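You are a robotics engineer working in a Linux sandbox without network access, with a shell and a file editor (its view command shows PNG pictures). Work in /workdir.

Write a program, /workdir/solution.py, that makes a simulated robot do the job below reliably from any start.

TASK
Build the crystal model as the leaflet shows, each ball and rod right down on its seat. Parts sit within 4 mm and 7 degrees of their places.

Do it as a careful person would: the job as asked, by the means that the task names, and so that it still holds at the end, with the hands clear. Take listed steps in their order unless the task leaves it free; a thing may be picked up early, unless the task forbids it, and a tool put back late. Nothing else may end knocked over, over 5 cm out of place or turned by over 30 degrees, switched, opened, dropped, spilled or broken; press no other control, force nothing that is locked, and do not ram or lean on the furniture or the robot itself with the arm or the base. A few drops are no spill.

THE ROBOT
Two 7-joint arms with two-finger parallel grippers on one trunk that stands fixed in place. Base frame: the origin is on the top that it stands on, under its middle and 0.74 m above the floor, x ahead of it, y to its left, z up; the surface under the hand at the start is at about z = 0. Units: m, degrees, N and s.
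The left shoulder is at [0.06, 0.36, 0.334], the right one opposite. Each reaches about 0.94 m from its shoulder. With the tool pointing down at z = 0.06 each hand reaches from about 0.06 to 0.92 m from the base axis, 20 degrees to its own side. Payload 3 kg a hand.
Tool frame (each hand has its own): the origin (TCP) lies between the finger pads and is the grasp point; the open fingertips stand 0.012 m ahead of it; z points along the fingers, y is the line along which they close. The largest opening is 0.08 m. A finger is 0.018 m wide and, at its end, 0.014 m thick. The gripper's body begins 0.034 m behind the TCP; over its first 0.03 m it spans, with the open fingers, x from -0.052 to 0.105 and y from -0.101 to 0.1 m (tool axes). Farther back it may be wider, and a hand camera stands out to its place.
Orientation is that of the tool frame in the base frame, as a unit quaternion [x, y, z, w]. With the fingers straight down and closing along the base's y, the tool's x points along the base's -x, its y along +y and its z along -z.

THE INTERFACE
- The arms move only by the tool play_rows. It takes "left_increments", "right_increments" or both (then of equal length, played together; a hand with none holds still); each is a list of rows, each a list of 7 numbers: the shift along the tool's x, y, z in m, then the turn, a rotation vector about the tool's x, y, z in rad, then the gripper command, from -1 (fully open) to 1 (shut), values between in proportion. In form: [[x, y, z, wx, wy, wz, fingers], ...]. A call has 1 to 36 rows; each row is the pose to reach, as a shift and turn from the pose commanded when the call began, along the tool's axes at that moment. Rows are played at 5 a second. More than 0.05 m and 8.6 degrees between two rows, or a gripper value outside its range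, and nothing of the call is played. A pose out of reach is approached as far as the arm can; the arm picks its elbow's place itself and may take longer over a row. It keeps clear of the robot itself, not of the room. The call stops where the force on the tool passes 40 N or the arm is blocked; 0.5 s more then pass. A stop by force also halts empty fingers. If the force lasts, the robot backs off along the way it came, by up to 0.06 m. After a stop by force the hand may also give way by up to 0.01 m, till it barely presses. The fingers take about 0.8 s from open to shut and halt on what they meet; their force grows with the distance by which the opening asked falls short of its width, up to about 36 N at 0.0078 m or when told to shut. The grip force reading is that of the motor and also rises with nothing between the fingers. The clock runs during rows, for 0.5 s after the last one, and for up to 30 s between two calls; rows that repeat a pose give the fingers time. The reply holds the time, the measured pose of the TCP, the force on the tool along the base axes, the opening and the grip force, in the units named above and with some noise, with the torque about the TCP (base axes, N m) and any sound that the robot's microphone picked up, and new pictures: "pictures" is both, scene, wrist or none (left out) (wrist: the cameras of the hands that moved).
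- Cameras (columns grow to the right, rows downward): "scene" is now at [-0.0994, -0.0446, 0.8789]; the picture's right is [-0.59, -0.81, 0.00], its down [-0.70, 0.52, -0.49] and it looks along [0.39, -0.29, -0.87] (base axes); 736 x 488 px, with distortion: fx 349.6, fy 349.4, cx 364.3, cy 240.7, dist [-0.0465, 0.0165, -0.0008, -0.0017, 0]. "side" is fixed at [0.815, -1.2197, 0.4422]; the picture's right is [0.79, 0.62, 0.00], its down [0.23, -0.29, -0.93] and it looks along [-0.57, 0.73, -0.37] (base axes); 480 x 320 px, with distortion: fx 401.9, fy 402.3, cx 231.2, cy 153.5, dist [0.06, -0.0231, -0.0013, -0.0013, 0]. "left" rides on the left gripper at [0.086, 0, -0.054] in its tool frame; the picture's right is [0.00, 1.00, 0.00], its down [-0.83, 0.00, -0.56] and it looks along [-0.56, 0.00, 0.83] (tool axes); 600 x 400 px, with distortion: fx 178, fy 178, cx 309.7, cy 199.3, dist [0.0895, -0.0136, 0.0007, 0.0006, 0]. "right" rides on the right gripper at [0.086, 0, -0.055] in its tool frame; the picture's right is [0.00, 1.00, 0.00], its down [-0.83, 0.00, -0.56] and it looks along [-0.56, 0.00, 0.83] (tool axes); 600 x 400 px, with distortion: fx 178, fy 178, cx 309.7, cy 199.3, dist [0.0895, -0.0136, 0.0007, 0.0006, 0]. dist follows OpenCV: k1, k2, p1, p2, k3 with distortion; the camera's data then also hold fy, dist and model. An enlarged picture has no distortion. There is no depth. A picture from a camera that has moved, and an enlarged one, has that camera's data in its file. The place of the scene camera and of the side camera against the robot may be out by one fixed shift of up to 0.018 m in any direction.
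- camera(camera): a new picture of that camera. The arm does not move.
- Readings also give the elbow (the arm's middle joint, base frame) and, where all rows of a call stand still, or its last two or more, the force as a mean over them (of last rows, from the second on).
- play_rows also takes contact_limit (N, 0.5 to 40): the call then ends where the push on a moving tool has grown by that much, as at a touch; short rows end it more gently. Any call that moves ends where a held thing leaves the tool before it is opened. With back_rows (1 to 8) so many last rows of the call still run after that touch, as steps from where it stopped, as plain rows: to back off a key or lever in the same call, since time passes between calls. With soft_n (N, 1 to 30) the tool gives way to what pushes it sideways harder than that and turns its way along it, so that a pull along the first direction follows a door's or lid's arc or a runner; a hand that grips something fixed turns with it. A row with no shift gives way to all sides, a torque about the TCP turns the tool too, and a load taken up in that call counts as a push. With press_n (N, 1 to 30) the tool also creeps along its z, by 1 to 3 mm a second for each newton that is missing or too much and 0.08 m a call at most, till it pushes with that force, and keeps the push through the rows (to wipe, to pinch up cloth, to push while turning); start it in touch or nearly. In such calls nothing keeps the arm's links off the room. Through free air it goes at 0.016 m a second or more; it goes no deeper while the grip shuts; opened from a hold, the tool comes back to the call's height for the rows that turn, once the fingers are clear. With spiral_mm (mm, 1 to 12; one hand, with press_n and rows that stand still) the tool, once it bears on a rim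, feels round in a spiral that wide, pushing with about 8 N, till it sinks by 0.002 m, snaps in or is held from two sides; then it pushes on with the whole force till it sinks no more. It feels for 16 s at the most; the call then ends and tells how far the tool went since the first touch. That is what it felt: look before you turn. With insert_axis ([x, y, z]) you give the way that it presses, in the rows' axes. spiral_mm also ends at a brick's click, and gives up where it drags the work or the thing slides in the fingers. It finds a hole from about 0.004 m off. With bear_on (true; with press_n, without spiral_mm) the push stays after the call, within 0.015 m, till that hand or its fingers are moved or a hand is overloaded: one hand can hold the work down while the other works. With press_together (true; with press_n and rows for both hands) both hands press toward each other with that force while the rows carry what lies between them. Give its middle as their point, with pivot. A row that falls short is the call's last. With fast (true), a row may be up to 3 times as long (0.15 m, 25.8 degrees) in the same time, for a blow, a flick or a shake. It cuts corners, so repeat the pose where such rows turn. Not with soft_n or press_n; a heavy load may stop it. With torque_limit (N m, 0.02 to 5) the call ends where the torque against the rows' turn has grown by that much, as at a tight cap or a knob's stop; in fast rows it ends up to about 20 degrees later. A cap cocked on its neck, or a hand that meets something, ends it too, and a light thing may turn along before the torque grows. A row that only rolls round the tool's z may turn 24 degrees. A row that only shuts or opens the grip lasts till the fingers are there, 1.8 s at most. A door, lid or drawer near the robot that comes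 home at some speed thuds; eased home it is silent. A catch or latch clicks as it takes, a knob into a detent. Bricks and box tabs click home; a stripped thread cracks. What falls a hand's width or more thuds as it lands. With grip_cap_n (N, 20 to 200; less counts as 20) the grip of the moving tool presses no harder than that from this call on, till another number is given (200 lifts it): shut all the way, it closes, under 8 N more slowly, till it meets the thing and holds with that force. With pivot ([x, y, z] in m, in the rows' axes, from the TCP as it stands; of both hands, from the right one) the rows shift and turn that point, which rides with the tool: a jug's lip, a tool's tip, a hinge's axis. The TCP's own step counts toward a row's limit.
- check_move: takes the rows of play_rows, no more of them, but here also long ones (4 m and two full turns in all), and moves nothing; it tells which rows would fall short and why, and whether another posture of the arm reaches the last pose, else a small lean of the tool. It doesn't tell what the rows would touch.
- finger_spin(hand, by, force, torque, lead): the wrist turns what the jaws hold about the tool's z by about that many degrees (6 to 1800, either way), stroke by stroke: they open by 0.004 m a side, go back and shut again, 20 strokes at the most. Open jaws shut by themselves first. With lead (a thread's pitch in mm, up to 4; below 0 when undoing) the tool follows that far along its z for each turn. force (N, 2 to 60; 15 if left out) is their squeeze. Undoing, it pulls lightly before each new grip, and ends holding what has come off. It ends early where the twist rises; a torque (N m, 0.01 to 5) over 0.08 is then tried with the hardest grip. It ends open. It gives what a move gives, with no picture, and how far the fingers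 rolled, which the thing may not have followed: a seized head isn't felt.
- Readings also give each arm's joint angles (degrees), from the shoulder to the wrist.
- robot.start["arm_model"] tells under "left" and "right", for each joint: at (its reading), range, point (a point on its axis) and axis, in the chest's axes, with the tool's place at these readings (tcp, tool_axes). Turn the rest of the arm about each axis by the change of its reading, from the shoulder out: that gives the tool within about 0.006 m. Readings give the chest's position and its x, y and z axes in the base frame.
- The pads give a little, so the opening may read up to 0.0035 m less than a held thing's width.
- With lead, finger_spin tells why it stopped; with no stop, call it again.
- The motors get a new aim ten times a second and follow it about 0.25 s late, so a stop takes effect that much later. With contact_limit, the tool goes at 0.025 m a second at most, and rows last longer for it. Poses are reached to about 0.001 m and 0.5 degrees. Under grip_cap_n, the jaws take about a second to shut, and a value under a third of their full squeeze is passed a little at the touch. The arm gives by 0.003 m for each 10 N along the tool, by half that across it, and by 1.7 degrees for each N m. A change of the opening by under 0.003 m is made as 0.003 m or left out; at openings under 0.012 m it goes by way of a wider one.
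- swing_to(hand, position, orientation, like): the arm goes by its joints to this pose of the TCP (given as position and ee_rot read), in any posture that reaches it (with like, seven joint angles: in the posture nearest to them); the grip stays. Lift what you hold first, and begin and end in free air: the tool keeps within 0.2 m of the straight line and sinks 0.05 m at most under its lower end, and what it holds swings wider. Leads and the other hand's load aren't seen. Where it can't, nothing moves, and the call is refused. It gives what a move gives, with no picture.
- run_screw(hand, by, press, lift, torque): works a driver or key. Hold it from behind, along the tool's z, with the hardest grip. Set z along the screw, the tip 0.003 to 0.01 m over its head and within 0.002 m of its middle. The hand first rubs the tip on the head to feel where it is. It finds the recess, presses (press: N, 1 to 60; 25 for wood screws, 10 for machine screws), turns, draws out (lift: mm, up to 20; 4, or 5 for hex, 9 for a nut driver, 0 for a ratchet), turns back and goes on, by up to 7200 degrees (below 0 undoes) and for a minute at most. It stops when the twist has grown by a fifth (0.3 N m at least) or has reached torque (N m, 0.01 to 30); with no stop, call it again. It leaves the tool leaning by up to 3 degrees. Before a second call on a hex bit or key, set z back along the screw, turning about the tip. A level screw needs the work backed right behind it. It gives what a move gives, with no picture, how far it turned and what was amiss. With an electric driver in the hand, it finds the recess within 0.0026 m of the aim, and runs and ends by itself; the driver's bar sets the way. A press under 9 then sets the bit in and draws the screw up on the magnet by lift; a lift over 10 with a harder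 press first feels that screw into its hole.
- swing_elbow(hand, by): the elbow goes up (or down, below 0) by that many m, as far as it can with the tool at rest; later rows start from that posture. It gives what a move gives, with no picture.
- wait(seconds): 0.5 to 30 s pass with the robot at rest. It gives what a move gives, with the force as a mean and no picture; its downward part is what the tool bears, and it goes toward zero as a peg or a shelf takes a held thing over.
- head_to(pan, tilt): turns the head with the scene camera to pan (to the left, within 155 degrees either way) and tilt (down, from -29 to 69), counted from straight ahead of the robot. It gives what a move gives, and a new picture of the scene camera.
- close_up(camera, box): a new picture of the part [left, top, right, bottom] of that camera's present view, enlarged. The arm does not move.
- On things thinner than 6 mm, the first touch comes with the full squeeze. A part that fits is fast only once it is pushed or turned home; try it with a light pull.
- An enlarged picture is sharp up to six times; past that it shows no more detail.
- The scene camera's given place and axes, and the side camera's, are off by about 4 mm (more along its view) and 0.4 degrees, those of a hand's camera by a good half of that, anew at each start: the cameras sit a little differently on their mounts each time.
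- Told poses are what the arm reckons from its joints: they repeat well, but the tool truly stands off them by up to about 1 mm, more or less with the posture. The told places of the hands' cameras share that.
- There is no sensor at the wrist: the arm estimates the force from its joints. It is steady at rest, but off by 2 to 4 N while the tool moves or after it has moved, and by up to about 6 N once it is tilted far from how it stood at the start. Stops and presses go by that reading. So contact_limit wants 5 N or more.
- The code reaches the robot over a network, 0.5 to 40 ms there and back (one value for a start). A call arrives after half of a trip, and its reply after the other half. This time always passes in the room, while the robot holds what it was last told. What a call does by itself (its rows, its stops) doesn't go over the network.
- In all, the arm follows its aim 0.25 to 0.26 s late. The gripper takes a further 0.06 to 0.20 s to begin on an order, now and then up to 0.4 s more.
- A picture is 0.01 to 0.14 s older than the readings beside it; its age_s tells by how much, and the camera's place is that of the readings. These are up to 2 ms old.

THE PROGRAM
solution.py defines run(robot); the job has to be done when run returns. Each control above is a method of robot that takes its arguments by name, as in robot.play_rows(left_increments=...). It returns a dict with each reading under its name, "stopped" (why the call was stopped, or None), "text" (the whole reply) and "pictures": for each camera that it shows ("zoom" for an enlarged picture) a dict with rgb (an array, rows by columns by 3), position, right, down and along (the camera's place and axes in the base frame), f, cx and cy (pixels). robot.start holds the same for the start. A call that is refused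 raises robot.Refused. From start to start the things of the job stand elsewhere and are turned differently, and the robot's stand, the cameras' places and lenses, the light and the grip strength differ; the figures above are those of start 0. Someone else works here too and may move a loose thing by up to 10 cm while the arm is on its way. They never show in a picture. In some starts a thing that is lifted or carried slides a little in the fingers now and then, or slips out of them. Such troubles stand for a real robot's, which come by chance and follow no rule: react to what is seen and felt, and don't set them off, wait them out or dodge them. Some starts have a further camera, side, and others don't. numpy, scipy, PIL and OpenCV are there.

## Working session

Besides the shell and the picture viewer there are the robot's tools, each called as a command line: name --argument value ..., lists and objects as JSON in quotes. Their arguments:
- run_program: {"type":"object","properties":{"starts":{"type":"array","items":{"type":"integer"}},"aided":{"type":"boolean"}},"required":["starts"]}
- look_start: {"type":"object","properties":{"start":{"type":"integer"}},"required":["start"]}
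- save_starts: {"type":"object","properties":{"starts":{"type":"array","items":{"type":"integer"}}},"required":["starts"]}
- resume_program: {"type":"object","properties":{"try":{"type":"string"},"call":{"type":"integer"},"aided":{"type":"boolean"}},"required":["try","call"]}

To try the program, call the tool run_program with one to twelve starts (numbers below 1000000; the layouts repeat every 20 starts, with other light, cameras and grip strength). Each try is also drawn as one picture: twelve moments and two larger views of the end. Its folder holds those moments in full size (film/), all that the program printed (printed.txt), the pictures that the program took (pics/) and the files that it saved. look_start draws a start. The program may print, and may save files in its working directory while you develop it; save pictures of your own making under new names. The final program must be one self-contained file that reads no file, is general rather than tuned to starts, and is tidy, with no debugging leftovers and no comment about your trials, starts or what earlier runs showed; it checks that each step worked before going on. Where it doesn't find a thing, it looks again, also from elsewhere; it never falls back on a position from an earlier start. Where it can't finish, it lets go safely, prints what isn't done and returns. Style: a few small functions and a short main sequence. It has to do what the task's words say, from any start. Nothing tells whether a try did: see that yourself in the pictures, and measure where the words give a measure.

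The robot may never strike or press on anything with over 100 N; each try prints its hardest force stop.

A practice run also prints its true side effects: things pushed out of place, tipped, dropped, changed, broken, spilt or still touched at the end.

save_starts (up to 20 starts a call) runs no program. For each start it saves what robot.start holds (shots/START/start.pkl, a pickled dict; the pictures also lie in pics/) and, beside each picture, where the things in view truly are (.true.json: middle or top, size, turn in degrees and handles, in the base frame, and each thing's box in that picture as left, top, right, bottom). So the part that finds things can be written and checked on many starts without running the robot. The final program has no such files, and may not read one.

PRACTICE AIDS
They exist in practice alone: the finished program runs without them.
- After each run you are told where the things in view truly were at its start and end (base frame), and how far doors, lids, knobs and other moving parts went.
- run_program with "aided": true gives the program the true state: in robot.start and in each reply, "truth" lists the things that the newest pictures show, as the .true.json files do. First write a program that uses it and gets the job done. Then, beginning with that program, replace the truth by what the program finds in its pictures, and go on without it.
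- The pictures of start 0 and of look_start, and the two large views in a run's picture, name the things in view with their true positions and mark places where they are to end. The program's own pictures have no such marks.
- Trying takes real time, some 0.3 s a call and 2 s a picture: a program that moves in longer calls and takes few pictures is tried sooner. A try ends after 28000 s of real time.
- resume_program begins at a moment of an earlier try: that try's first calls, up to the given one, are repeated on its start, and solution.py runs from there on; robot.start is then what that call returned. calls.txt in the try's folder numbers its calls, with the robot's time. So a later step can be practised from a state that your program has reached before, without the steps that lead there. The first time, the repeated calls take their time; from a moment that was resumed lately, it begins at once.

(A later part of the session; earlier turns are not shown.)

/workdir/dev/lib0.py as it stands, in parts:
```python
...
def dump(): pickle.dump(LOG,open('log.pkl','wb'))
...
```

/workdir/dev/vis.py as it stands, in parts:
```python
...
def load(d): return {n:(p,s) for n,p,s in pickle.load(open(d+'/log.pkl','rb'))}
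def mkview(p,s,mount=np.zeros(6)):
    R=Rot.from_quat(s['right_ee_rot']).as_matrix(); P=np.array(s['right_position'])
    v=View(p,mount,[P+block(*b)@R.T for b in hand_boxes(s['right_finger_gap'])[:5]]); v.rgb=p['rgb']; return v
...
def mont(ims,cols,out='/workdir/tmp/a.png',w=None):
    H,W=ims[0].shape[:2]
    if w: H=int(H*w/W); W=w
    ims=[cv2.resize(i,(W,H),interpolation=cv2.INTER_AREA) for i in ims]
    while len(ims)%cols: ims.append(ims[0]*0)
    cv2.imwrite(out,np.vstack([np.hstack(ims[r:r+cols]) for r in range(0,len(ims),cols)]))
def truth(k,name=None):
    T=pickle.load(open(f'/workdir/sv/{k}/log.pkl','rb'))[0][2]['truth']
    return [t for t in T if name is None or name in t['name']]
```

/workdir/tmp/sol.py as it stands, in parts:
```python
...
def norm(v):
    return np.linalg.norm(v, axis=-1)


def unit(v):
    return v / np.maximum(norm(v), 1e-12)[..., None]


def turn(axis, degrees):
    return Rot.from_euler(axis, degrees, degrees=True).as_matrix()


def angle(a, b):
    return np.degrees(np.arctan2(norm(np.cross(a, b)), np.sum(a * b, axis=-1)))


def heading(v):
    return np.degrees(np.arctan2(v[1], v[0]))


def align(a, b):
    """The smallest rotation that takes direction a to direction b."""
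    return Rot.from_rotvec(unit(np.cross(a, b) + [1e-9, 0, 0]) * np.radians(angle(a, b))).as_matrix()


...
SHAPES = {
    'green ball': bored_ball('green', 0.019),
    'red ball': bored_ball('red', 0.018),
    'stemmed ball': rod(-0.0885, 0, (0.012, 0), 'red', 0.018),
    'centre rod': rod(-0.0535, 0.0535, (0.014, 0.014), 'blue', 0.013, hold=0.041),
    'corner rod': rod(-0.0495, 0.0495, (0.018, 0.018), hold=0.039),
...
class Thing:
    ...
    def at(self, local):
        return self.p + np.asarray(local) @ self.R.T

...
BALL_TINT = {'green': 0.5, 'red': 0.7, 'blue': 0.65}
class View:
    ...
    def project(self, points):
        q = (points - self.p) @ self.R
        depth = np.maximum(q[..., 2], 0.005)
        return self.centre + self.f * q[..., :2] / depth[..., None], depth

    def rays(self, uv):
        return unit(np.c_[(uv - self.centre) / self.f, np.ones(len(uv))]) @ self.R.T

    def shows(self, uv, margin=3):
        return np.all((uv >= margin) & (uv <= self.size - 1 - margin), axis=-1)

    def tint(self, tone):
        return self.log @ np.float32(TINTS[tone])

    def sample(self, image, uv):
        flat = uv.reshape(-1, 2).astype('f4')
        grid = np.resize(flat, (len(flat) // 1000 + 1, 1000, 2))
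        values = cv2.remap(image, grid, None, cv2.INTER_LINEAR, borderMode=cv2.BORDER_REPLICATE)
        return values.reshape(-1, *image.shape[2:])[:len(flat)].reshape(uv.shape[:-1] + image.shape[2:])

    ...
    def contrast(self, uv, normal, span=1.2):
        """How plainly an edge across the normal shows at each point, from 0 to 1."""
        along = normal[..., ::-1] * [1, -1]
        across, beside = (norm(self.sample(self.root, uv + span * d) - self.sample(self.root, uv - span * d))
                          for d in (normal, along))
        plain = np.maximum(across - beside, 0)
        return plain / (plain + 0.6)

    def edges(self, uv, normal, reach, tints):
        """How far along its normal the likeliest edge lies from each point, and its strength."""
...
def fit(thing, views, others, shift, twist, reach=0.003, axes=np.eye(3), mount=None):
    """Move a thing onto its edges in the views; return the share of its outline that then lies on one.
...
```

View /workdir/tmp/a.png

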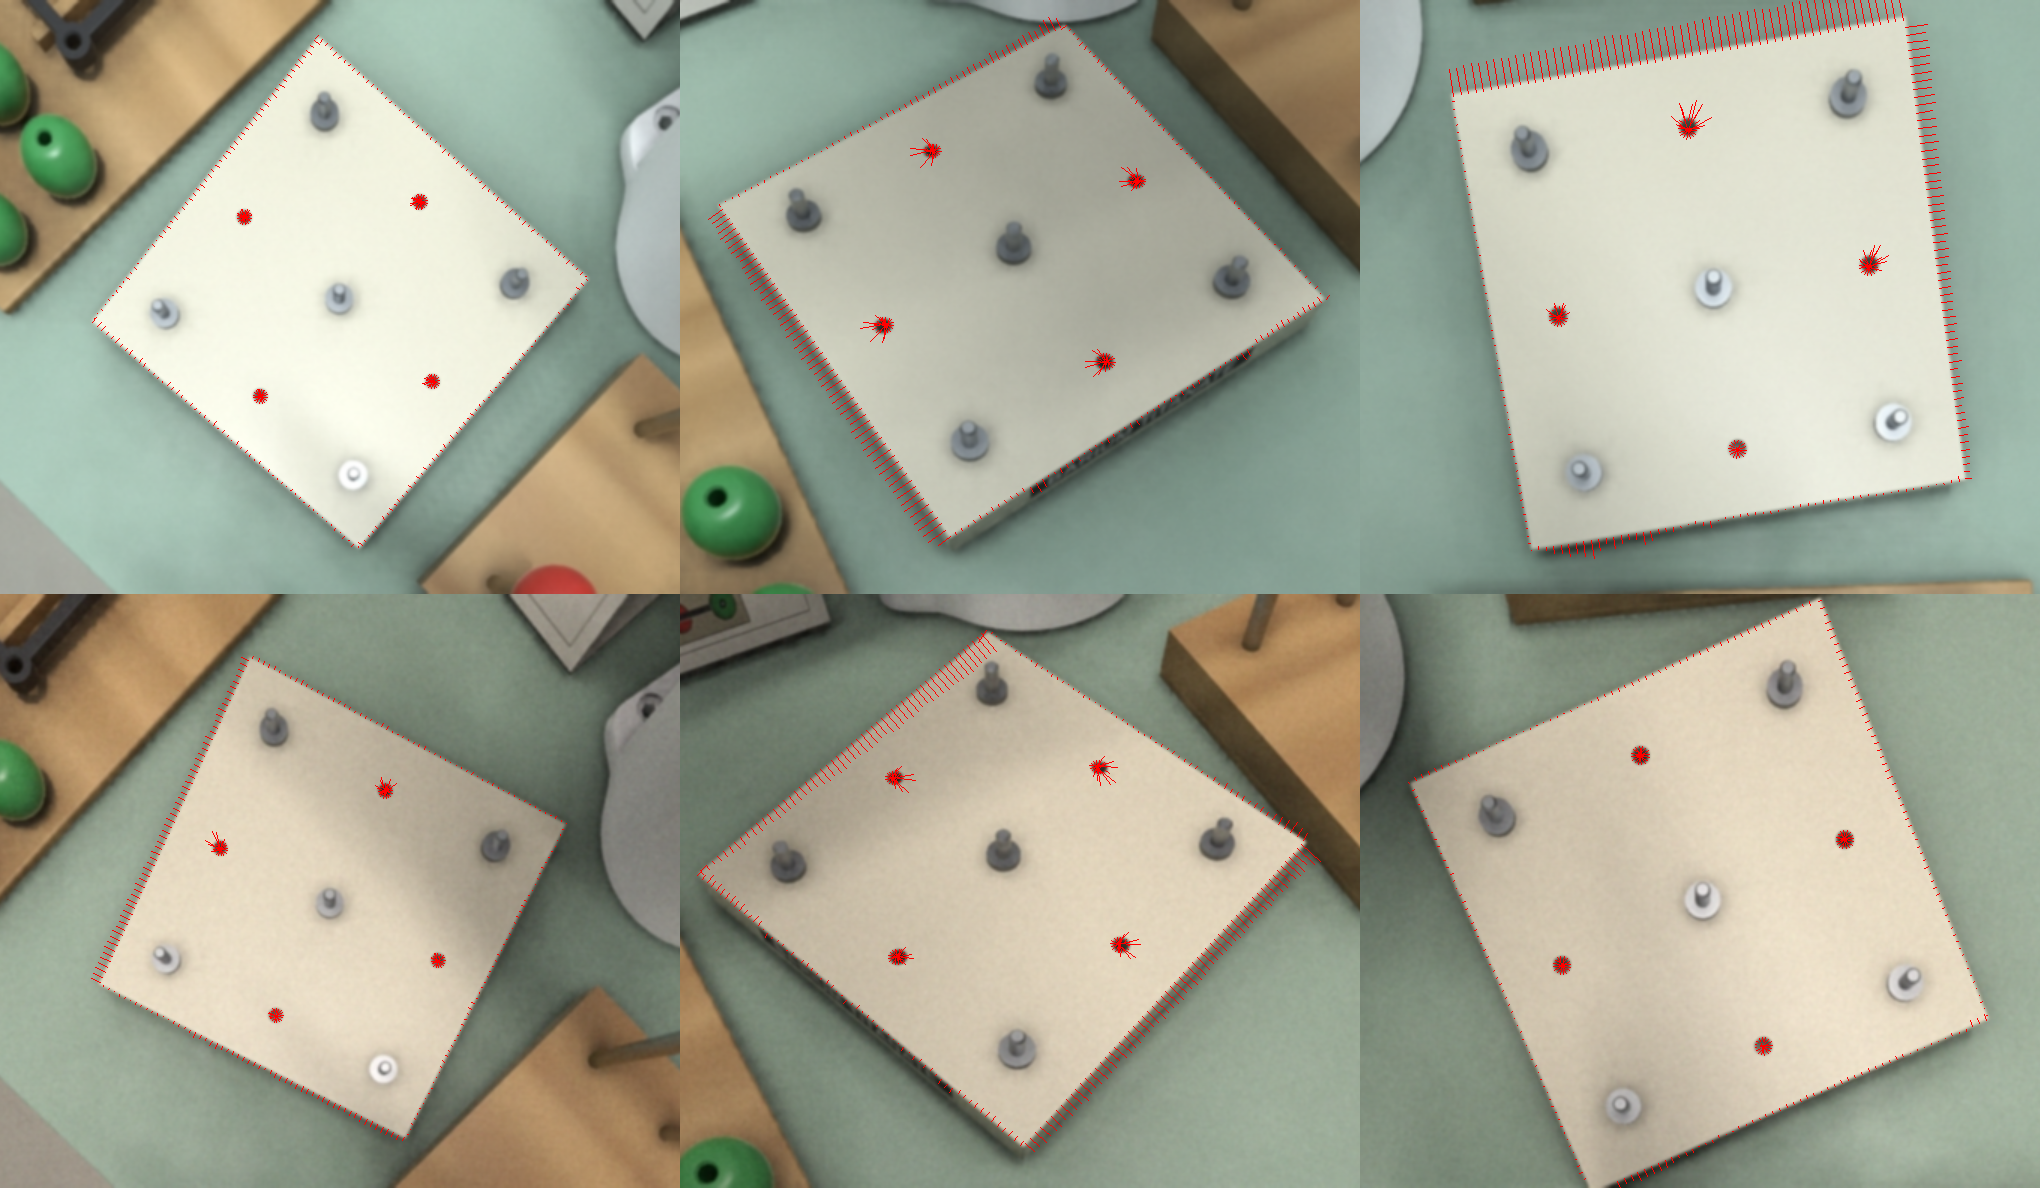

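```bash
cd /workdir && cat > src/c_find.py <<'E'


# ---------------------------------------------------------------- finding things

AREA = np.array([[0.02, -1.16], [0.66, 0.1]])       # the part of the table that is searched
CELL = 0.002


def ball_sights(view, colour):
    """The direction and angular radius of each round patch of that colour."""
    mask = (view.tint(colour) > BALL_TINT[colour]).astype('u1')
    sights = []
    for contour in cv2.findContours(mask, cv2.RETR_EXTERNAL, cv2.CHAIN_APPROX_NONE)[0]:
        if cv2.contourArea(contour) < 80:
            continue
        inside = cv2.distanceTransform(cv2.drawContours(0 * mask, [contour], 0, 1, -1), cv2.DIST_L2, 5)
        rim = view.rays(contour[:, 0][view.shows(contour[:, 0], 1)].astype(float))
        while inside.max() > 5 and len(rim) > 20:
            _, size, _, peak = cv2.minMaxLoc(inside)
            cv2.circle(inside, peak, int(1.5 * size), 0, -1)
            way = view.rays(np.array([peak], float))[0]
            radius = np.percentile(angle(rim, way), 100 * min(0.5, 2 * size / len(rim)))
            for slack in (0.3, 0.2, 0.12, 0.08, 0.06, 0.06):
                near = np.abs(angle(rim, way) - radius) < slack * radius
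                if near.sum() > 8:
                    plane = np.linalg.lstsq(rim[near], np.ones(near.sum()), rcond=None)[0]
                    way, radius = unit(plane), np.degrees(np.arccos(min(1, 1 / norm(plane))))
            round_share = near.sum() / (5.7 * view.f * np.radians(radius) / (way @ view.R[:, 2]) ** 1.5 + 1)
            if round_share > 0.45 and all(angle(way, w) > 0.5 * r for w, r in sights):
                sights.append((way, radius))
    return sights


def find_balls(views, kind):
    """Where balls of that kind's colour and size are, each seen in at least two views."""
    shape = SHAPES[kind]
    sights = [(v, way, 0.96 * shape.radius / np.sin(np.radians(radius)))
              for v in views for way, radius in ball_sights(v, shape.colour)]
    if not sights:
        return []
    eyes, ways, ranges = (np.array(column) for column in zip(*[(v.p, way, far) for v, way, far in sights]))
    guesses = []
    for i, j in itertools.combinations(range(len(sights)), 2):
        if norm(eyes[i] - eyes[j]) > 0.03 and angle(ways[i], ways[j]) > 6:
            s, t = np.linalg.lstsq(np.c_[ways[i], -ways[j]], eyes[j] - eyes[i], rcond=None)[0]
            p = (eyes[i] + s * ways[i] + eyes[j] + t * ways[j]) / 2
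            misfit = np.hypot(norm(np.cross(p - eyes, ways)) / 0.004, (norm(p - eyes) / ranges - 1) / 0.14)
            if max(misfit[i], misfit[j]) < 1 and 0.005 < p[2] < 0.215:
                guesses.append((np.maximum(1 - misfit ** 2, 0), p))
    found, free = [], np.ones(len(sights), bool)
    for votes, p in sorted(guesses, key=lambda g: -g[0].sum()):
        if np.sum(votes[free] > 0) > 1 and all(norm(p - t.p) > 1.5 * shape.radius for t in found):
            free &= votes == 0
            found.append(Thing(kind, p))
    return found


def shaft_contrast(views, covers, a, b):
    """How plainly both sides of a shaft show, for each pair of end points a and b."""
    points = a[:, None] + np.linspace(0.04, 0.96, 12)[:, None] * (b - a)[:, None]
    total, count = 0, 4
    for view, cover in zip(views, covers):
        side = 0.005 * unit(np.cross((b - a)[:, None], points - view.p))
        (left, depth), (right, _) = view.project(points + side), view.project(points - side)
        normal, middle = unit(left - right), (left + right) / 2
        seen = view.shows(middle) & (view.sample(cover, middle) > depth)
        seen &= norm(middle[:, :1] - middle[:, -1:]) > 2 * norm(left - right)
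        plain = np.sqrt(view.contrast(left, normal) * view.contrast(right, normal))
        total, count = total + np.sum(seen * plain, axis=1), count + seen.sum(axis=1)
    return total / count


def aim_stem(thing, views, others, ways):
    """Turn a rod about its origin to the one of these ways that the views bear out best; return how well."""
    covers = [v.cover([t for t in others if t is not thing] + [Thing('red ball', thing.p)] * (thing.shape.hold == 0))
              for v in views]
    merit = np.mean([shaft_contrast(views, covers, thing.p + low * ways, thing.p + high * ways)
                     for low, high in thing.shape.stems], axis=0)
    thing.R = align(thing.axis, ways[merit.argmax()]) @ thing.R
    return merit.max()


def aim_bore(thing, views, others, ways):
    """Turn a ball to the one of these ways in which the mouth of its bore shows best; return how well."""
    first = unit(np.cross(ways, [0.3, 0.9, 0.1]))
    spokes = np.stack([np.cos(a) * first + np.sin(a) * np.cross(ways, first) for a in np.arange(8) * np.pi / 4], 1)
    total, count = 0, 0.7
    for view, side in itertools.product(views, (1, -1)):
        cover = view.cover([t for t in others if t is not thing])
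        mouth = thing.p + side * 0.0158 * ways
        uv, depth = view.project(mouth)
        facing = side * ways @ unit(view.p - thing.p)
        seen = np.clip((facing - 0.3) / 0.3, 0, 1) * view.shows(uv) * (view.sample(cover, uv) > depth)
        glow = view.log[..., 1 if thing.shape.colour == 'green' else 0] + 0.7 * view.tint(thing.shape.colour)
        inner, outer = (view.sample(glow, view.project(mouth[:, None] + r * spokes)[0]) for r in (0.0022, 0.0058))
        darker = np.clip(np.sort(outer - inner, axis=1)[:, :6], -0.5, 0.8).mean(axis=1)
        total, count = total + seen * darker, count + seen
    merit = total / count
    thing.R = align(thing.axis, ways[merit.argmax()]) @ thing.R
    return merit.max()


def plan_edges(views, z, tone):
    """The edges of that tone as they lie in the level plane at height z: a map of capped gradients."""
    x, y = (np.arange(low, high, CELL) for low, high in AREA.T)
    grid = np.stack([*np.meshgrid(x, y), np.full((len(y), len(x)), z)], axis=-1)
    total, count = 0, 0.5
    for view in views:
        uv = view.project(grid)[0]
        plan = cv2.GaussianBlur(view.sample(view.tint(tone), uv), (0, 0), 0.8)
        slope = np.dstack(np.gradient(plan)[::-1])
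        seen = view.shows(uv, 6)[..., None]
        total, count = total + seen * slope / (norm(slope)[..., None] + 0.03), count + seen
    return (total / count).astype('f4')


def square_guesses(edges, rectangles, count=3):
    """The best places and turns for nested rectangles (half length, half width, 1 if the tone lies inside else -1)."""
    half = int(max(np.hypot(x, y) for x, y, _ in rectangles) / CELL) + 2
    padded = cv2.copyMakeBorder(edges, half, half, half, half, cv2.BORDER_CONSTANT)
    best, yaws = np.zeros(edges.shape[:2]), np.zeros(edges.shape[:2])
    for yaw in np.arange(0, 90 if rectangles[0][0] == rectangles[0][1] else 180, 2.0):
        template, R = np.zeros((2 * half + 1, 2 * half + 1, 2), 'f4'), turn('z', yaw)[:2, :2]
        for x, y, sign in rectangles:
            corners = np.array([(-x, -y), (x, -y), (x, y), (-x, y)]) @ R.T / CELL + half
            for a, b in zip(corners, np.roll(corners, -1, axis=0)):
                u, v = np.round(np.linspace(a, b, 200)).astype(int).T
                template[v, u] = sign * unit(b - a)[::-1] * [-1, 1]
        merit = cv2.matchTemplate(padded, template, cv2.TM_CCORR) / np.sum(template ** 2)
        best, yaws = np.maximum(best, merit), np.where(merit > best, yaw, yaws)
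    for _ in range(count):
        _, _, _, (u, v) = cv2.minMaxLoc(best)
        yield AREA[0] + CELL * np.array([u, v]), yaws[v, u]
        cv2.circle(best, (u, v), 4, 0, -1)


def find_square(views, kind, others, levels=(0.0,)):
    """Find the base, the rack, the tray or the frame with its origin near one of these levels; or None."""
    if kind == 'frame':
        rectangles, top, tone = [(0.074, 0.074, 1), (0.066, 0.066, -1)], 0.002, 'dark'
        slack = (0.004, 0.004, 0.004), (2, 2, 2)
    else:
        rim, tone, _ = SHAPES[kind].marks[0]
        rectangles, top, slack = [(*rim[2, :2], 1)], rim[2, 2], ((0.004, 0.004, 0.001), (0, 0, 2))
    guesses = [Thing(kind, np.r_[xy, z], turn('z', yaw))
               for z in levels for xy, yaw in square_guesses(plan_edges(views, z + top, tone), rectangles)]
    shares = [fit(guess, views, others, *slack, reach=0.005) for guess in guesses]
    return guesses[np.argmax(shares)], max(shares)
E
cat > tmp/t3.py <<'E'
import sys; sys.path.insert(0,'dev')
from vis import *
MS={}
for k in range(20):
    L=load(f'sv/{k}'); b=truth(k,'base')[0]
    base=Thing('base',np.array([*b['centre'][:2],0.]),turn('z',b['yaw']))
    views=[mkview(*L[n]) for n in ('c0','c1','c2','s1')]
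    m=np.zeros(6)
    fit(base,views,[],(.005,.005,.001),(0,0,2),0.005,mount=m); MS[k]=m
    views=[mkview(*L[n],m) for n in ('s0','s1','s2','o0','o1','w1')]
    t=time.time()
    balls=[b for kind in('green ball','red ball','centre rod') for b in find_balls(views,kind)]
    t1=time.time()
    out=[]
    for kind,lv in (('base',(0,)),('rack',(0,)),('tray',(0,)),('frame',(0.021,))):
        th,s=find_square(views,kind,balls,lv); out.append(f'{kind} {th.p.round(3)} {heading(th.R[:,0]):.0f} {s:.2f}')
    T=truth(k)
    err=[min(np.linalg.norm(b.p-t['centre']) for b in balls) for t in T if t['name'] in('green ball','red ball')]
    print(k,[sum(b.kind==x for b in balls) for x in('green ball','red ball','centre rod')],f'{max(err)*1e3:.1f}',*out,f'{t1-t:.1f} {time.time()-t1:.1f}')
pickle.dump(MS,open('tmp/ms.pkl','wb'))
E
python3 tmp/t3.py
```

```text
0 [7, 6, 0] 53.6 base [ 0.255 -0.499  0.   ] 5 0.69 rack [ 0.241 -0.234  0.002] 2 0.71 tray [ 0.241 -0.768  0.   ] 178 0.77 frame [ 0.188 -0.766  0.017] 87 0.59 0.1 5.6
1 [8, 5, 0] 3.2 base [ 0.299 -0.495 -0.   ] 8 0.88 rack [ 0.286 -0.231  0.001] 176 0.77 tray [ 0.253 -0.768 -0.001] 177 0.70 frame [ 0.198 -0.765  0.021] 87 0.80 0.1 5.7
2 [4, 6, 0] 77.4 base [ 0.313 -0.528 -0.001] 87 0.84 rack [ 0.325 -0.28   0.   ] 0 0.71 tray [ 0.346 -0.825 -0.001] 177 0.71 frame [ 0.283 -0.821  0.019] 87 0.65 0.1 5.7
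3 [7, 6, 0] 87.2 base [ 0.273 -0.485 -0.002] -1 0.78 rack [ 0.345 -0.228 -0.001] 2 0.74 tray [ 0.328 -0.767 -0.001] 178 0.57 frame [ 0.265 -0.765  0.018] 88 0.70 0.1 5.4
4 [2, 6, 0] 104.1 base [ 0.314 -0.503 -0.001] 2 0.60 rack [ 0.325 -0.231  0.   ] -0 0.72 tray [ 0.337 -0.777 -0.002] -0 0.50 frame [ 0.275 -0.777  0.02 ] -0 0.54 0.1 5.0
5 [5, 6, 0] 77.9 base [ 0.306 -0.491  0.   ] 0 0.69 rack [ 0.325 -0.23   0.001] -0 0.71 tray [ 0.346 -0.774  0.001] 1 0.58 frame [ 0.282 -0.774  0.022] 1 0.72 0.1 5.0
6 [6, 6, 0] 54.3 base [ 0.326 -0.486 -0.   ] 8 0.90 rack [ 0.326 -0.231  0.001] -0 0.80 tray [ 0.307 -0.773 -0.001] 3 0.63 frame [ 0.244 -0.777  0.021] 4 0.81 0.1 4.9
7 [0, 6, 0] 119.8 base [ 0.317 -0.526  0.   ] 87 0.83 rack [ 0.374 -0.279  0.001] 0 0.76 tray [ 0.389 -0.822 -0.   ] 179 0.75 frame [ 0.326 -0.821  0.022] -1 0.80 0.1 4.5
8 [5, 6, 0] 78.5 base [ 0.336 -0.523 -0.   ] 88 0.86 rack [ 0.345 -0.279  0.001] 1 0.67 tray [ 0.397 -0.821 -0.001] 175 0.67 frame [ 0.315 -0.814  0.022] 86 0.82 0.1 4.6
9 [7, 6, 0] 54.7 base [ 0.302 -0.497 -0.   ] 2 0.78 rack [ 0.323 -0.224  0.001] 3 0.75 tray [ 0.315 -0.769 -0.   ] 3 0.63 frame [ 0.262 -0.771  0.021] 3 0.78 0.1 5.0
10 [5, 6, 0] 77.6 base [ 0.324 -0.548  0.001] 88 0.92 rack [ 0.356 -0.285  0.002] -0 0.71 tray [ 0.329 -0.826  0.001] 0 0.59 frame [ 0.271 -0.825  0.019] -0 0.56 0.1 5.1
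11 [0, 6, 0] 122.2 base [ 0.314 -0.565 -0.001] -1 0.92 rack [ 0.375 -0.279 -0.   ] 1 0.73 tray [ 0.344 -0.826 -0.001] 179 0.63 frame [ 0.291 -0.825  0.021] -1 0.80 0.1 5.0
12 [4, 6, 0] 77.3 base [ 0.385 -0.482  0.001] 11 0.91 rack [ 0.325 -0.231  0.002] -0 0.79 tray [ 0.321 -0.779  0.   ] 1 0.68 frame [ 0.257 -0.78   0.022] 1 0.83 0.1 5.1
13 [8, 6, 0] 3.2 base [ 0.347 -0.499 -0.001] 76 0.91 rack [ 0.342 -0.231 -0.   ] 3 0.76 tray [ 0.304 -0.774 -0.002] 178 0.65 frame [ 0.24  -0.772  0.02 ] -2 0.83 0.1 5.6
14 [7, 6, 0] 53.5 base [ 0.328 -0.55  -0.001] 7 0.76 rack [ 0.325 -0.281  0.001] -0 0.69 tray [ 0.324 -0.827 -0.   ] 4 0.66 frame [ 0.27 -0.83  0.02] 4 0.59 0.1 5.4
15 [8, 6, 0] 5.1 base [ 0.278 -0.476  0.   ] 82 0.70 rack [ 0.325 -0.23   0.001] -0 0.72 tray [ 0.297 -0.767 -0.001] 178 0.62 frame [ 0.244 -0.765  0.022] -2 0.65 0.1 5.3
16 [7, 5, 0] 53.0 base [ 0.302 -0.511 -0.   ] 88 0.68 rack [ 0.322 -0.238  0.001] 175 0.71 tray [ 0.353 -0.783  0.   ] -1 0.55 frame [ 0.289 -0.782  0.022] -1 0.67 0.1 5.1
17 [4, 6, 0] 78.3 base [ 0.329 -0.498  0.   ] 78 0.65 rack [ 0.317 -0.227  0.001] 178 0.69 tray [ 0.339 -0.79   0.001] 90 0.50 frame [ 0.272 -0.774  0.021] -0 0.61 0.1 5.1
18 [3, 5, 0] 77.4 base [ 0.398 -0.54  -0.001] 88 0.88 rack [ 0.359 -0.282  0.   ] 177 0.76 tray [ 0.38  -0.815 -0.001] 3 0.71 frame [ 0.316 -0.819  0.021] 3 0.77 0.1 5.0
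19 [4, 6, 0] 55.6 base [ 0.26  -0.491 -0.001] 18 0.87 rack [ 0.275 -0.23   0.   ] 0 0.76 tray [ 0.277 -0.775 -0.001] -0 0.76 frame [ 0.223 -0.774  0.021] 0 0.80 0.1 5.1
```

```bash
cd /workdir && cat > tmp/t4.py <<'E'
import sys; sys.path.insert(0,'dev')
from vis import *
MS=pickle.load(open('tmp/ms.pkl','rb')); ims=[]
for k,n,c in ((7,'s0','green'),(11,'o1','green'),(1,'s0','green'),(7,'s2','blue'),(1,'s2','red'),(16,'s2','red')):
    L=load(f'sv/{k}'); v=mkview(*L[n],MS[k])
    im=v.rgb[...,::-1].copy(); m=(v.tint(c)>BALL_TINT[c]).astype('u1')
    im=cv2.resize(im,None,fx=1.5,fy=1.5)
    for ct in cv2.findContours(m,cv2.RETR_LIST,cv2.CHAIN_APPROX_NONE)[0]: cv2.polylines(im,[(ct*1.5).astype('i4')],True,(0,255,255))
    for w,r in ball_sights(v,c):
        uv=v.project(v.p+w)[0]*1.5; cv2.circle(im,tuple(uv.astype(int)),int(np.radians(r)*v.f*1.5),(255,0,255))
    ims.append(im)
mont(ims,2)
E
python3 tmp/t4.py
```

```text
(no output)
```

View /workdir/tmp/a.png

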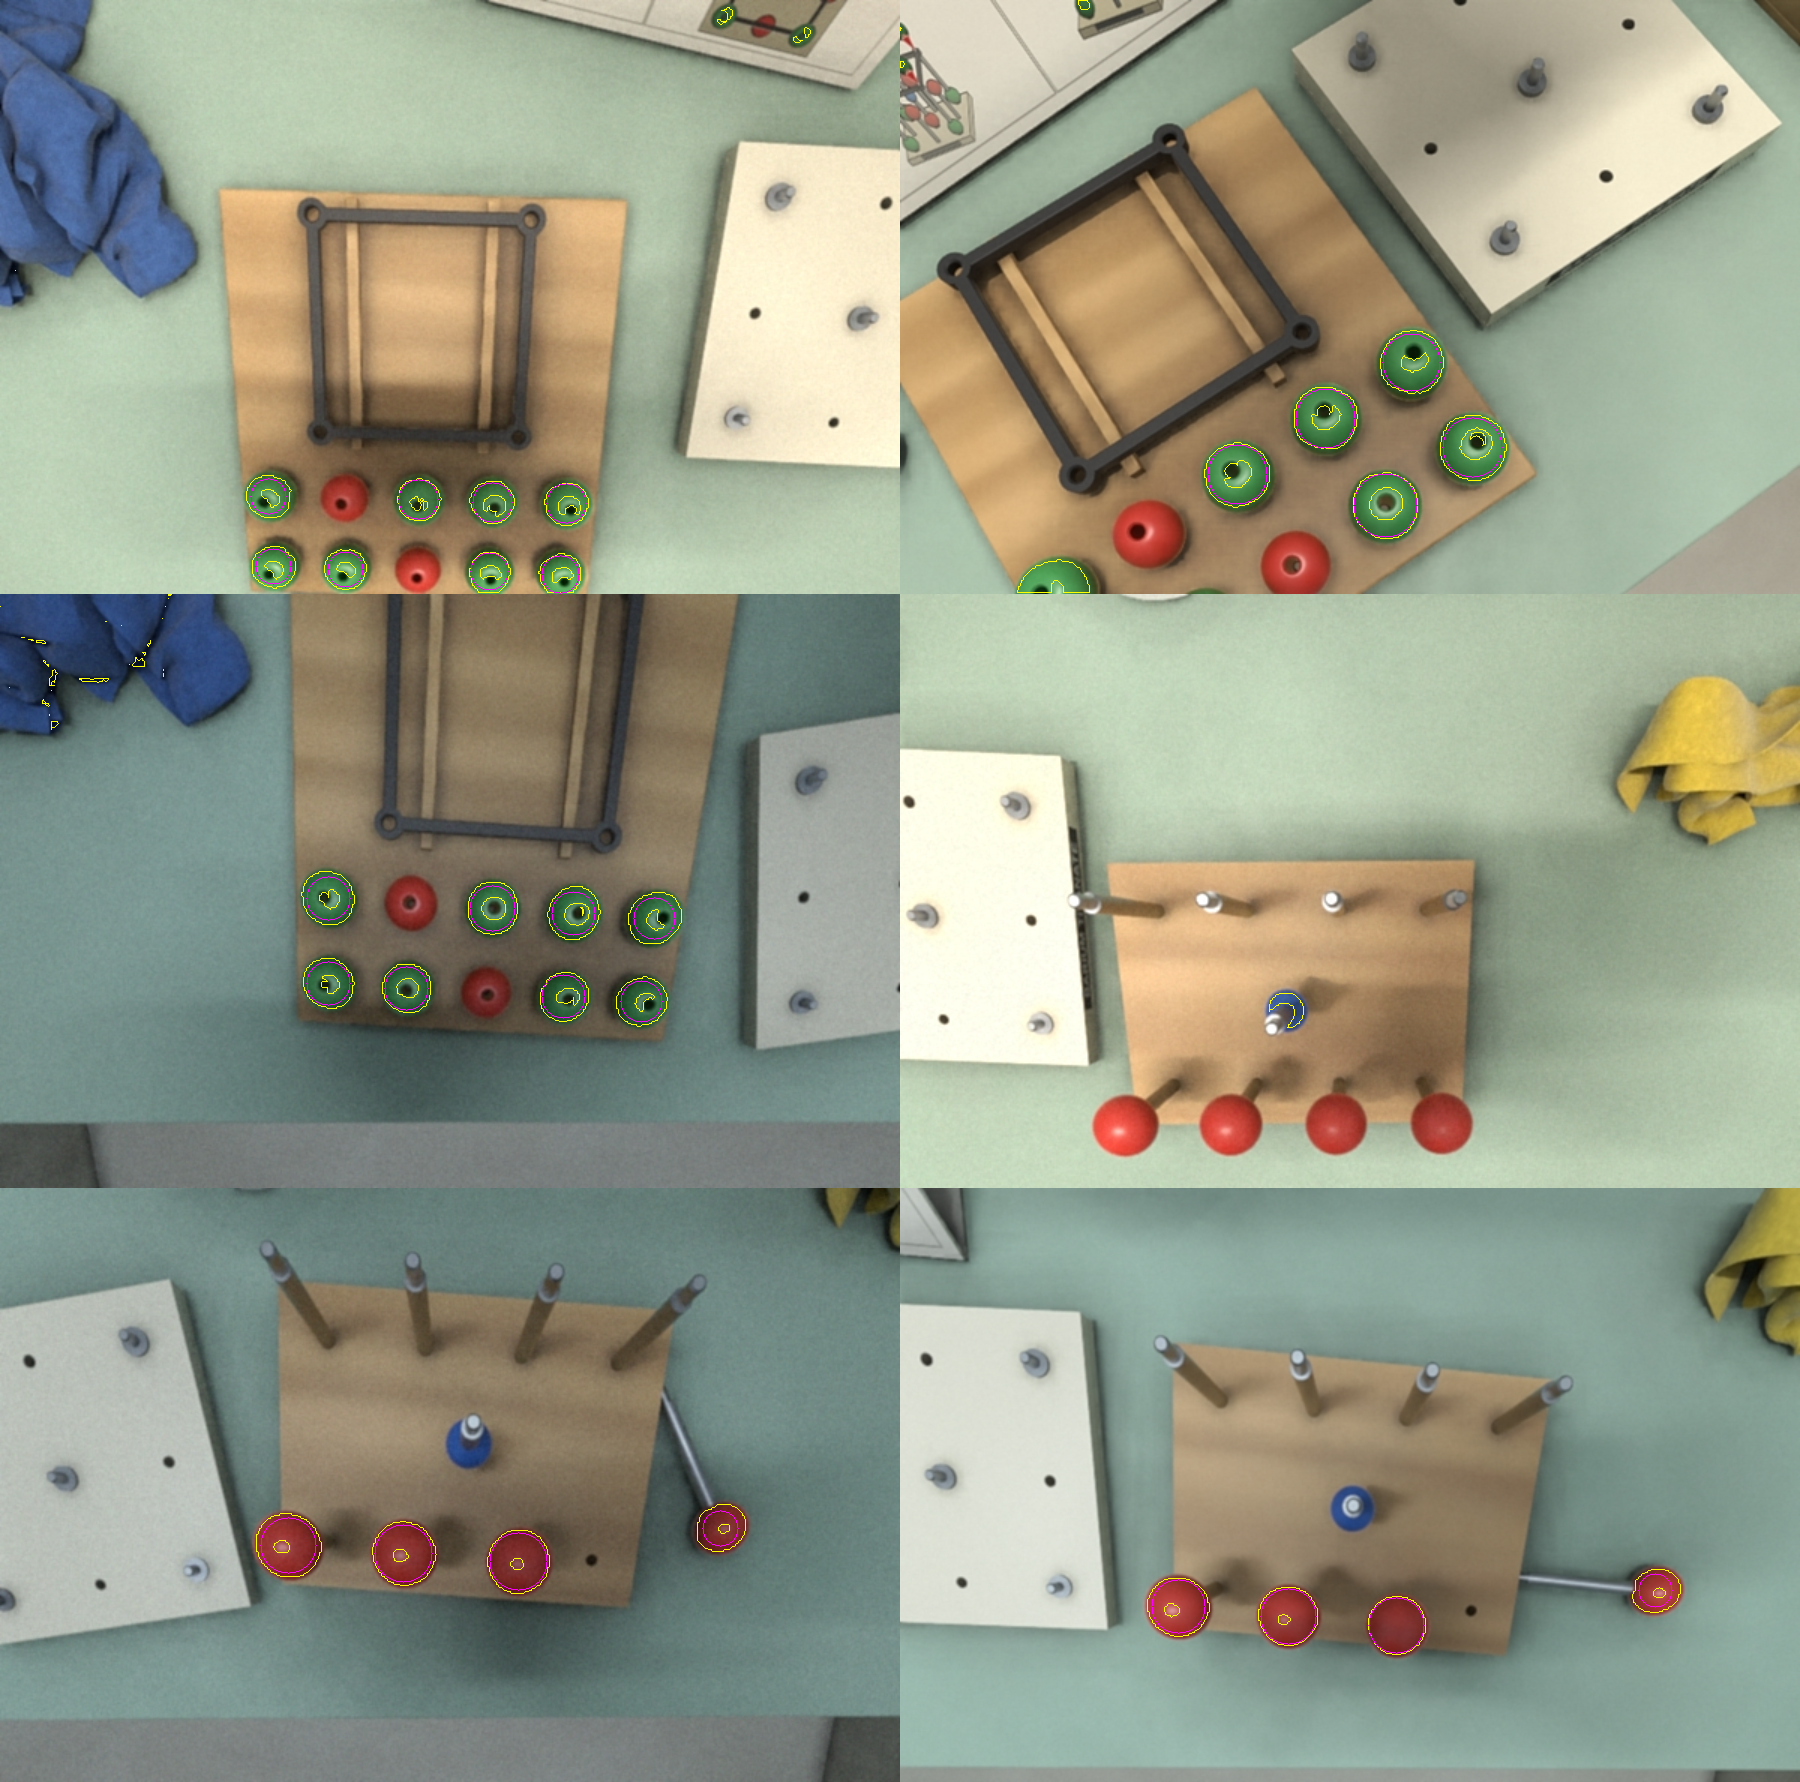

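```bash
cd /workdir && cat > tmp/t5.py <<'E'
import sys; sys.path.insert(0,'dev')
from vis import *
MS=pickle.load(open('tmp/ms.pkl','rb')); ims=[]
def col(v,P):
    uv=v.project(np.array(P))[0]; ok=v.shows(uv); c=np.median(v.sample(v.log,uv[ok]),0); return c
def rgb2(c): return np.round([c[0]-c[1],c[2]-c[1],np.exp(c[1])/100],2)
g=np.array([(x,y,0) for x in np.linspace(-1,1,9) for y in np.linspace(-1,1,9)])
for k in range(20):
    L=load(f'sv/{k}'); V=[mkview(*L[n],MS[k]) for n in('s0','s1','s2')]
    b=np.array(truth(k,'base')[0]['centre']); f=np.array(truth(k,'frame')[0]['centre']); gr=np.array(truth(k,'green')[5]['centre']); rd=np.array(truth(k,'red ball')[1]['centre'])
    rack=find_square(V[1:],'rack',[])[0]
    print(k,'plate',rgb2(col(V[1],b+g*.06)),'table',rgb2(col(V[2],[.35,-.03,0]+g*.04)),'wood',rgb2(col(V[0],f+g*.03)),'green',rgb2(col(V[0],gr+g*.012)),'red',rgb2(col(V[0],rd+g*.012)),'blue',rgb2(col(V[2],rack.at([0,0,.0785])+g*.009)))
    if k in(11,17,18):
        yaw=truth(k,'frame')[0]['yaw']-90; X,Y=np.meshgrid(np.arange(-.15,.3,.0005),np.arange(-.2,.2,.0005))
        P=np.stack([X,Y,0*X],-1)@turn('z',yaw).T+[f[0],f[1],.008]
        im=(V[0].sample(V[0].root,V[0].project(P)[0])**2)[...,::-1].astype('u1').copy()
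        for x in np.arange(-.15,.3,.05): cv2.line(im,(int((x+.15)/.0005),0),(int((x+.15)/.0005),800),(255,255,0),1)
        for y in np.arange(-.2,.2,.05): cv2.line(im,(0,int((y+.2)/.0005)),(900,int((y+.2)/.0005)),(255,255,0),1)
        ims.append(im)
mont(ims[:2],2)
E
python3 tmp/t5.py
```

```text
0 plate [-0.   -0.08  2.2 ] table [-0.18 -0.08  1.43] wood [ 0.15 -0.3   1.64] green [-0.69 -0.53  1.44] red [ 1.01 -0.15  0.66] blue [-0.39  0.49  0.84]
1 plate [-0.04 -0.02  1.96] table [-0.19 -0.05  1.2 ] wood [ 0.12 -0.25  1.26] green [-0.73 -0.49  1.1 ] red [ 1.01 -0.12  0.5 ] blue [-0.45  0.5   0.77]
2 plate [ 0.04 -0.07  2.21] table [-0.12 -0.09  1.32] wood [ 0.18 -0.25  1.7 ] green [-0.57 -0.49  0.97] red [ 1.01 -0.13  0.5 ] blue [-0.32  0.48  0.89]
3 plate [ 0.06 -0.09  1.84] table [-0.12 -0.11  1.09] wood [ 0.21 -0.29  1.17] green [-0.59 -0.53  0.73] red [ 1.03 -0.18  0.33] blue [-0.3   0.36  0.59]
4 plate [ 0.03 -0.05  2.1 ] table [-0.14 -0.07  1.39] wood [ 0.18 -0.23  1.78] green [-0.59 -0.47  1.09] red [ 0.97 -0.11  0.51] blue [-0.32  0.51  0.83]
5 plate [-0.   -0.06  2.04] table [-0.17 -0.08  1.29] wood [ 0.15 -0.24  1.68] green [-0.63 -0.46  1.08] red [ 0.95 -0.1   0.49] blue [-0.41  0.52  0.88]
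6 plate [ 0.04 -0.1   1.65] table [-0.12 -0.13  1.37] wood [ 0.2  -0.32  1.51] green [-0.58 -0.54  1.02] red [ 1.03 -0.22  0.49] blue [-0.34  0.46  0.76]
7 plate [ 0.01 -0.12  2.56] table [-0.11 -0.15  1.71] wood [ 0.2  -0.3   1.75] green [-0.55 -0.53  1.15] red [ 1.   -0.21  0.6 ] blue [-0.25  0.34  0.91]
8 plate [-0.   -0.07  1.95] table [-0.17 -0.09  1.38] wood [ 0.13 -0.25  1.58] green [-0.62 -0.48  0.95] red [ 0.98 -0.12  0.49] blue [-0.37  0.48  0.78]
9 plate [ 0.03 -0.1   2.04] table [-0.13 -0.12  1.53] wood [ 0.18 -0.29  1.6 ] green [-0.6  -0.53  1.02] red [ 0.99 -0.18  0.46] blue [-0.33  0.4   0.89]
10 plate [ 0.02 -0.11  1.98] table [-0.14 -0.14  1.29] wood [ 0.17 -0.3   1.63] green [-0.6  -0.54  0.89] red [ 1.   -0.21  0.45] blue [-0.33  0.38  0.76]
11 plate [ 0.04 -0.11  2.2 ] table [-0.13 -0.13  1.31] wood [ 0.18 -0.3   1.76] green [-0.56 -0.54  1.01] red [ 1.   -0.18  0.52] blue [-0.31  0.32  0.76]
12 plate [ 0.06 -0.1   1.44] table [-0.11 -0.12  1.28] wood [ 0.21 -0.3   1.49] green [-0.58 -0.53  0.94] red [ 1.07 -0.18  0.42] blue [-0.34  0.48  0.85]
13 plate [ 0.01 -0.08  1.65] table [-0.15 -0.1   1.26] wood [ 0.17 -0.29  1.37] green [-0.64 -0.52  0.97] red [ 1.05 -0.15  0.47] blue [-0.36  0.45  0.71]
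14 plate [ 0.01 -0.04  2.02] table [-0.17 -0.06  1.3 ] wood [ 0.15 -0.23  1.63] green [-0.59 -0.46  0.9 ] red [ 0.95 -0.09  0.45] blue [-0.29  0.53  0.87]
15 plate [-0.02 -0.09  2.26] table [-0.16 -0.11  1.55] wood [ 0.14 -0.3   1.64] green [-0.67 -0.53  1.17] red [ 0.98 -0.16  0.58] blue [-0.37  0.48  0.91]
16 plate [-0.02 -0.04  1.95] table [-0.16 -0.06  1.41] wood [ 0.12 -0.22  1.72] green [-0.65 -0.47  1.03] red [ 0.92 -0.14  0.48] blue [-0.37  0.47  0.83]
17 plate [-0.03 -0.06  1.83] table [-0.2  -0.07  1.21] wood [ 0.12 -0.23  1.37] green [-0.66 -0.47  0.84] red [ 0.91 -0.1   0.38] blue [-0.28  0.54  0.79]
18 plate [ 0.03 -0.12  1.78] table [-0.14 -0.15  1.28] wood [ 0.17 -0.31  1.33] green [-0.61 -0.55  0.8 ] red [ 1.01 -0.18  0.41] blue [-0.33  0.4   0.71]
19 plate [ 0.06 -0.11  2.23] table [-0.11 -0.13  1.18] wood [ 0.21 -0.32  1.65] green [-0.58 -0.54  1.24] red [ 1.07 -0.16  0.61] blue [-0.34  0.46  0.83]
```

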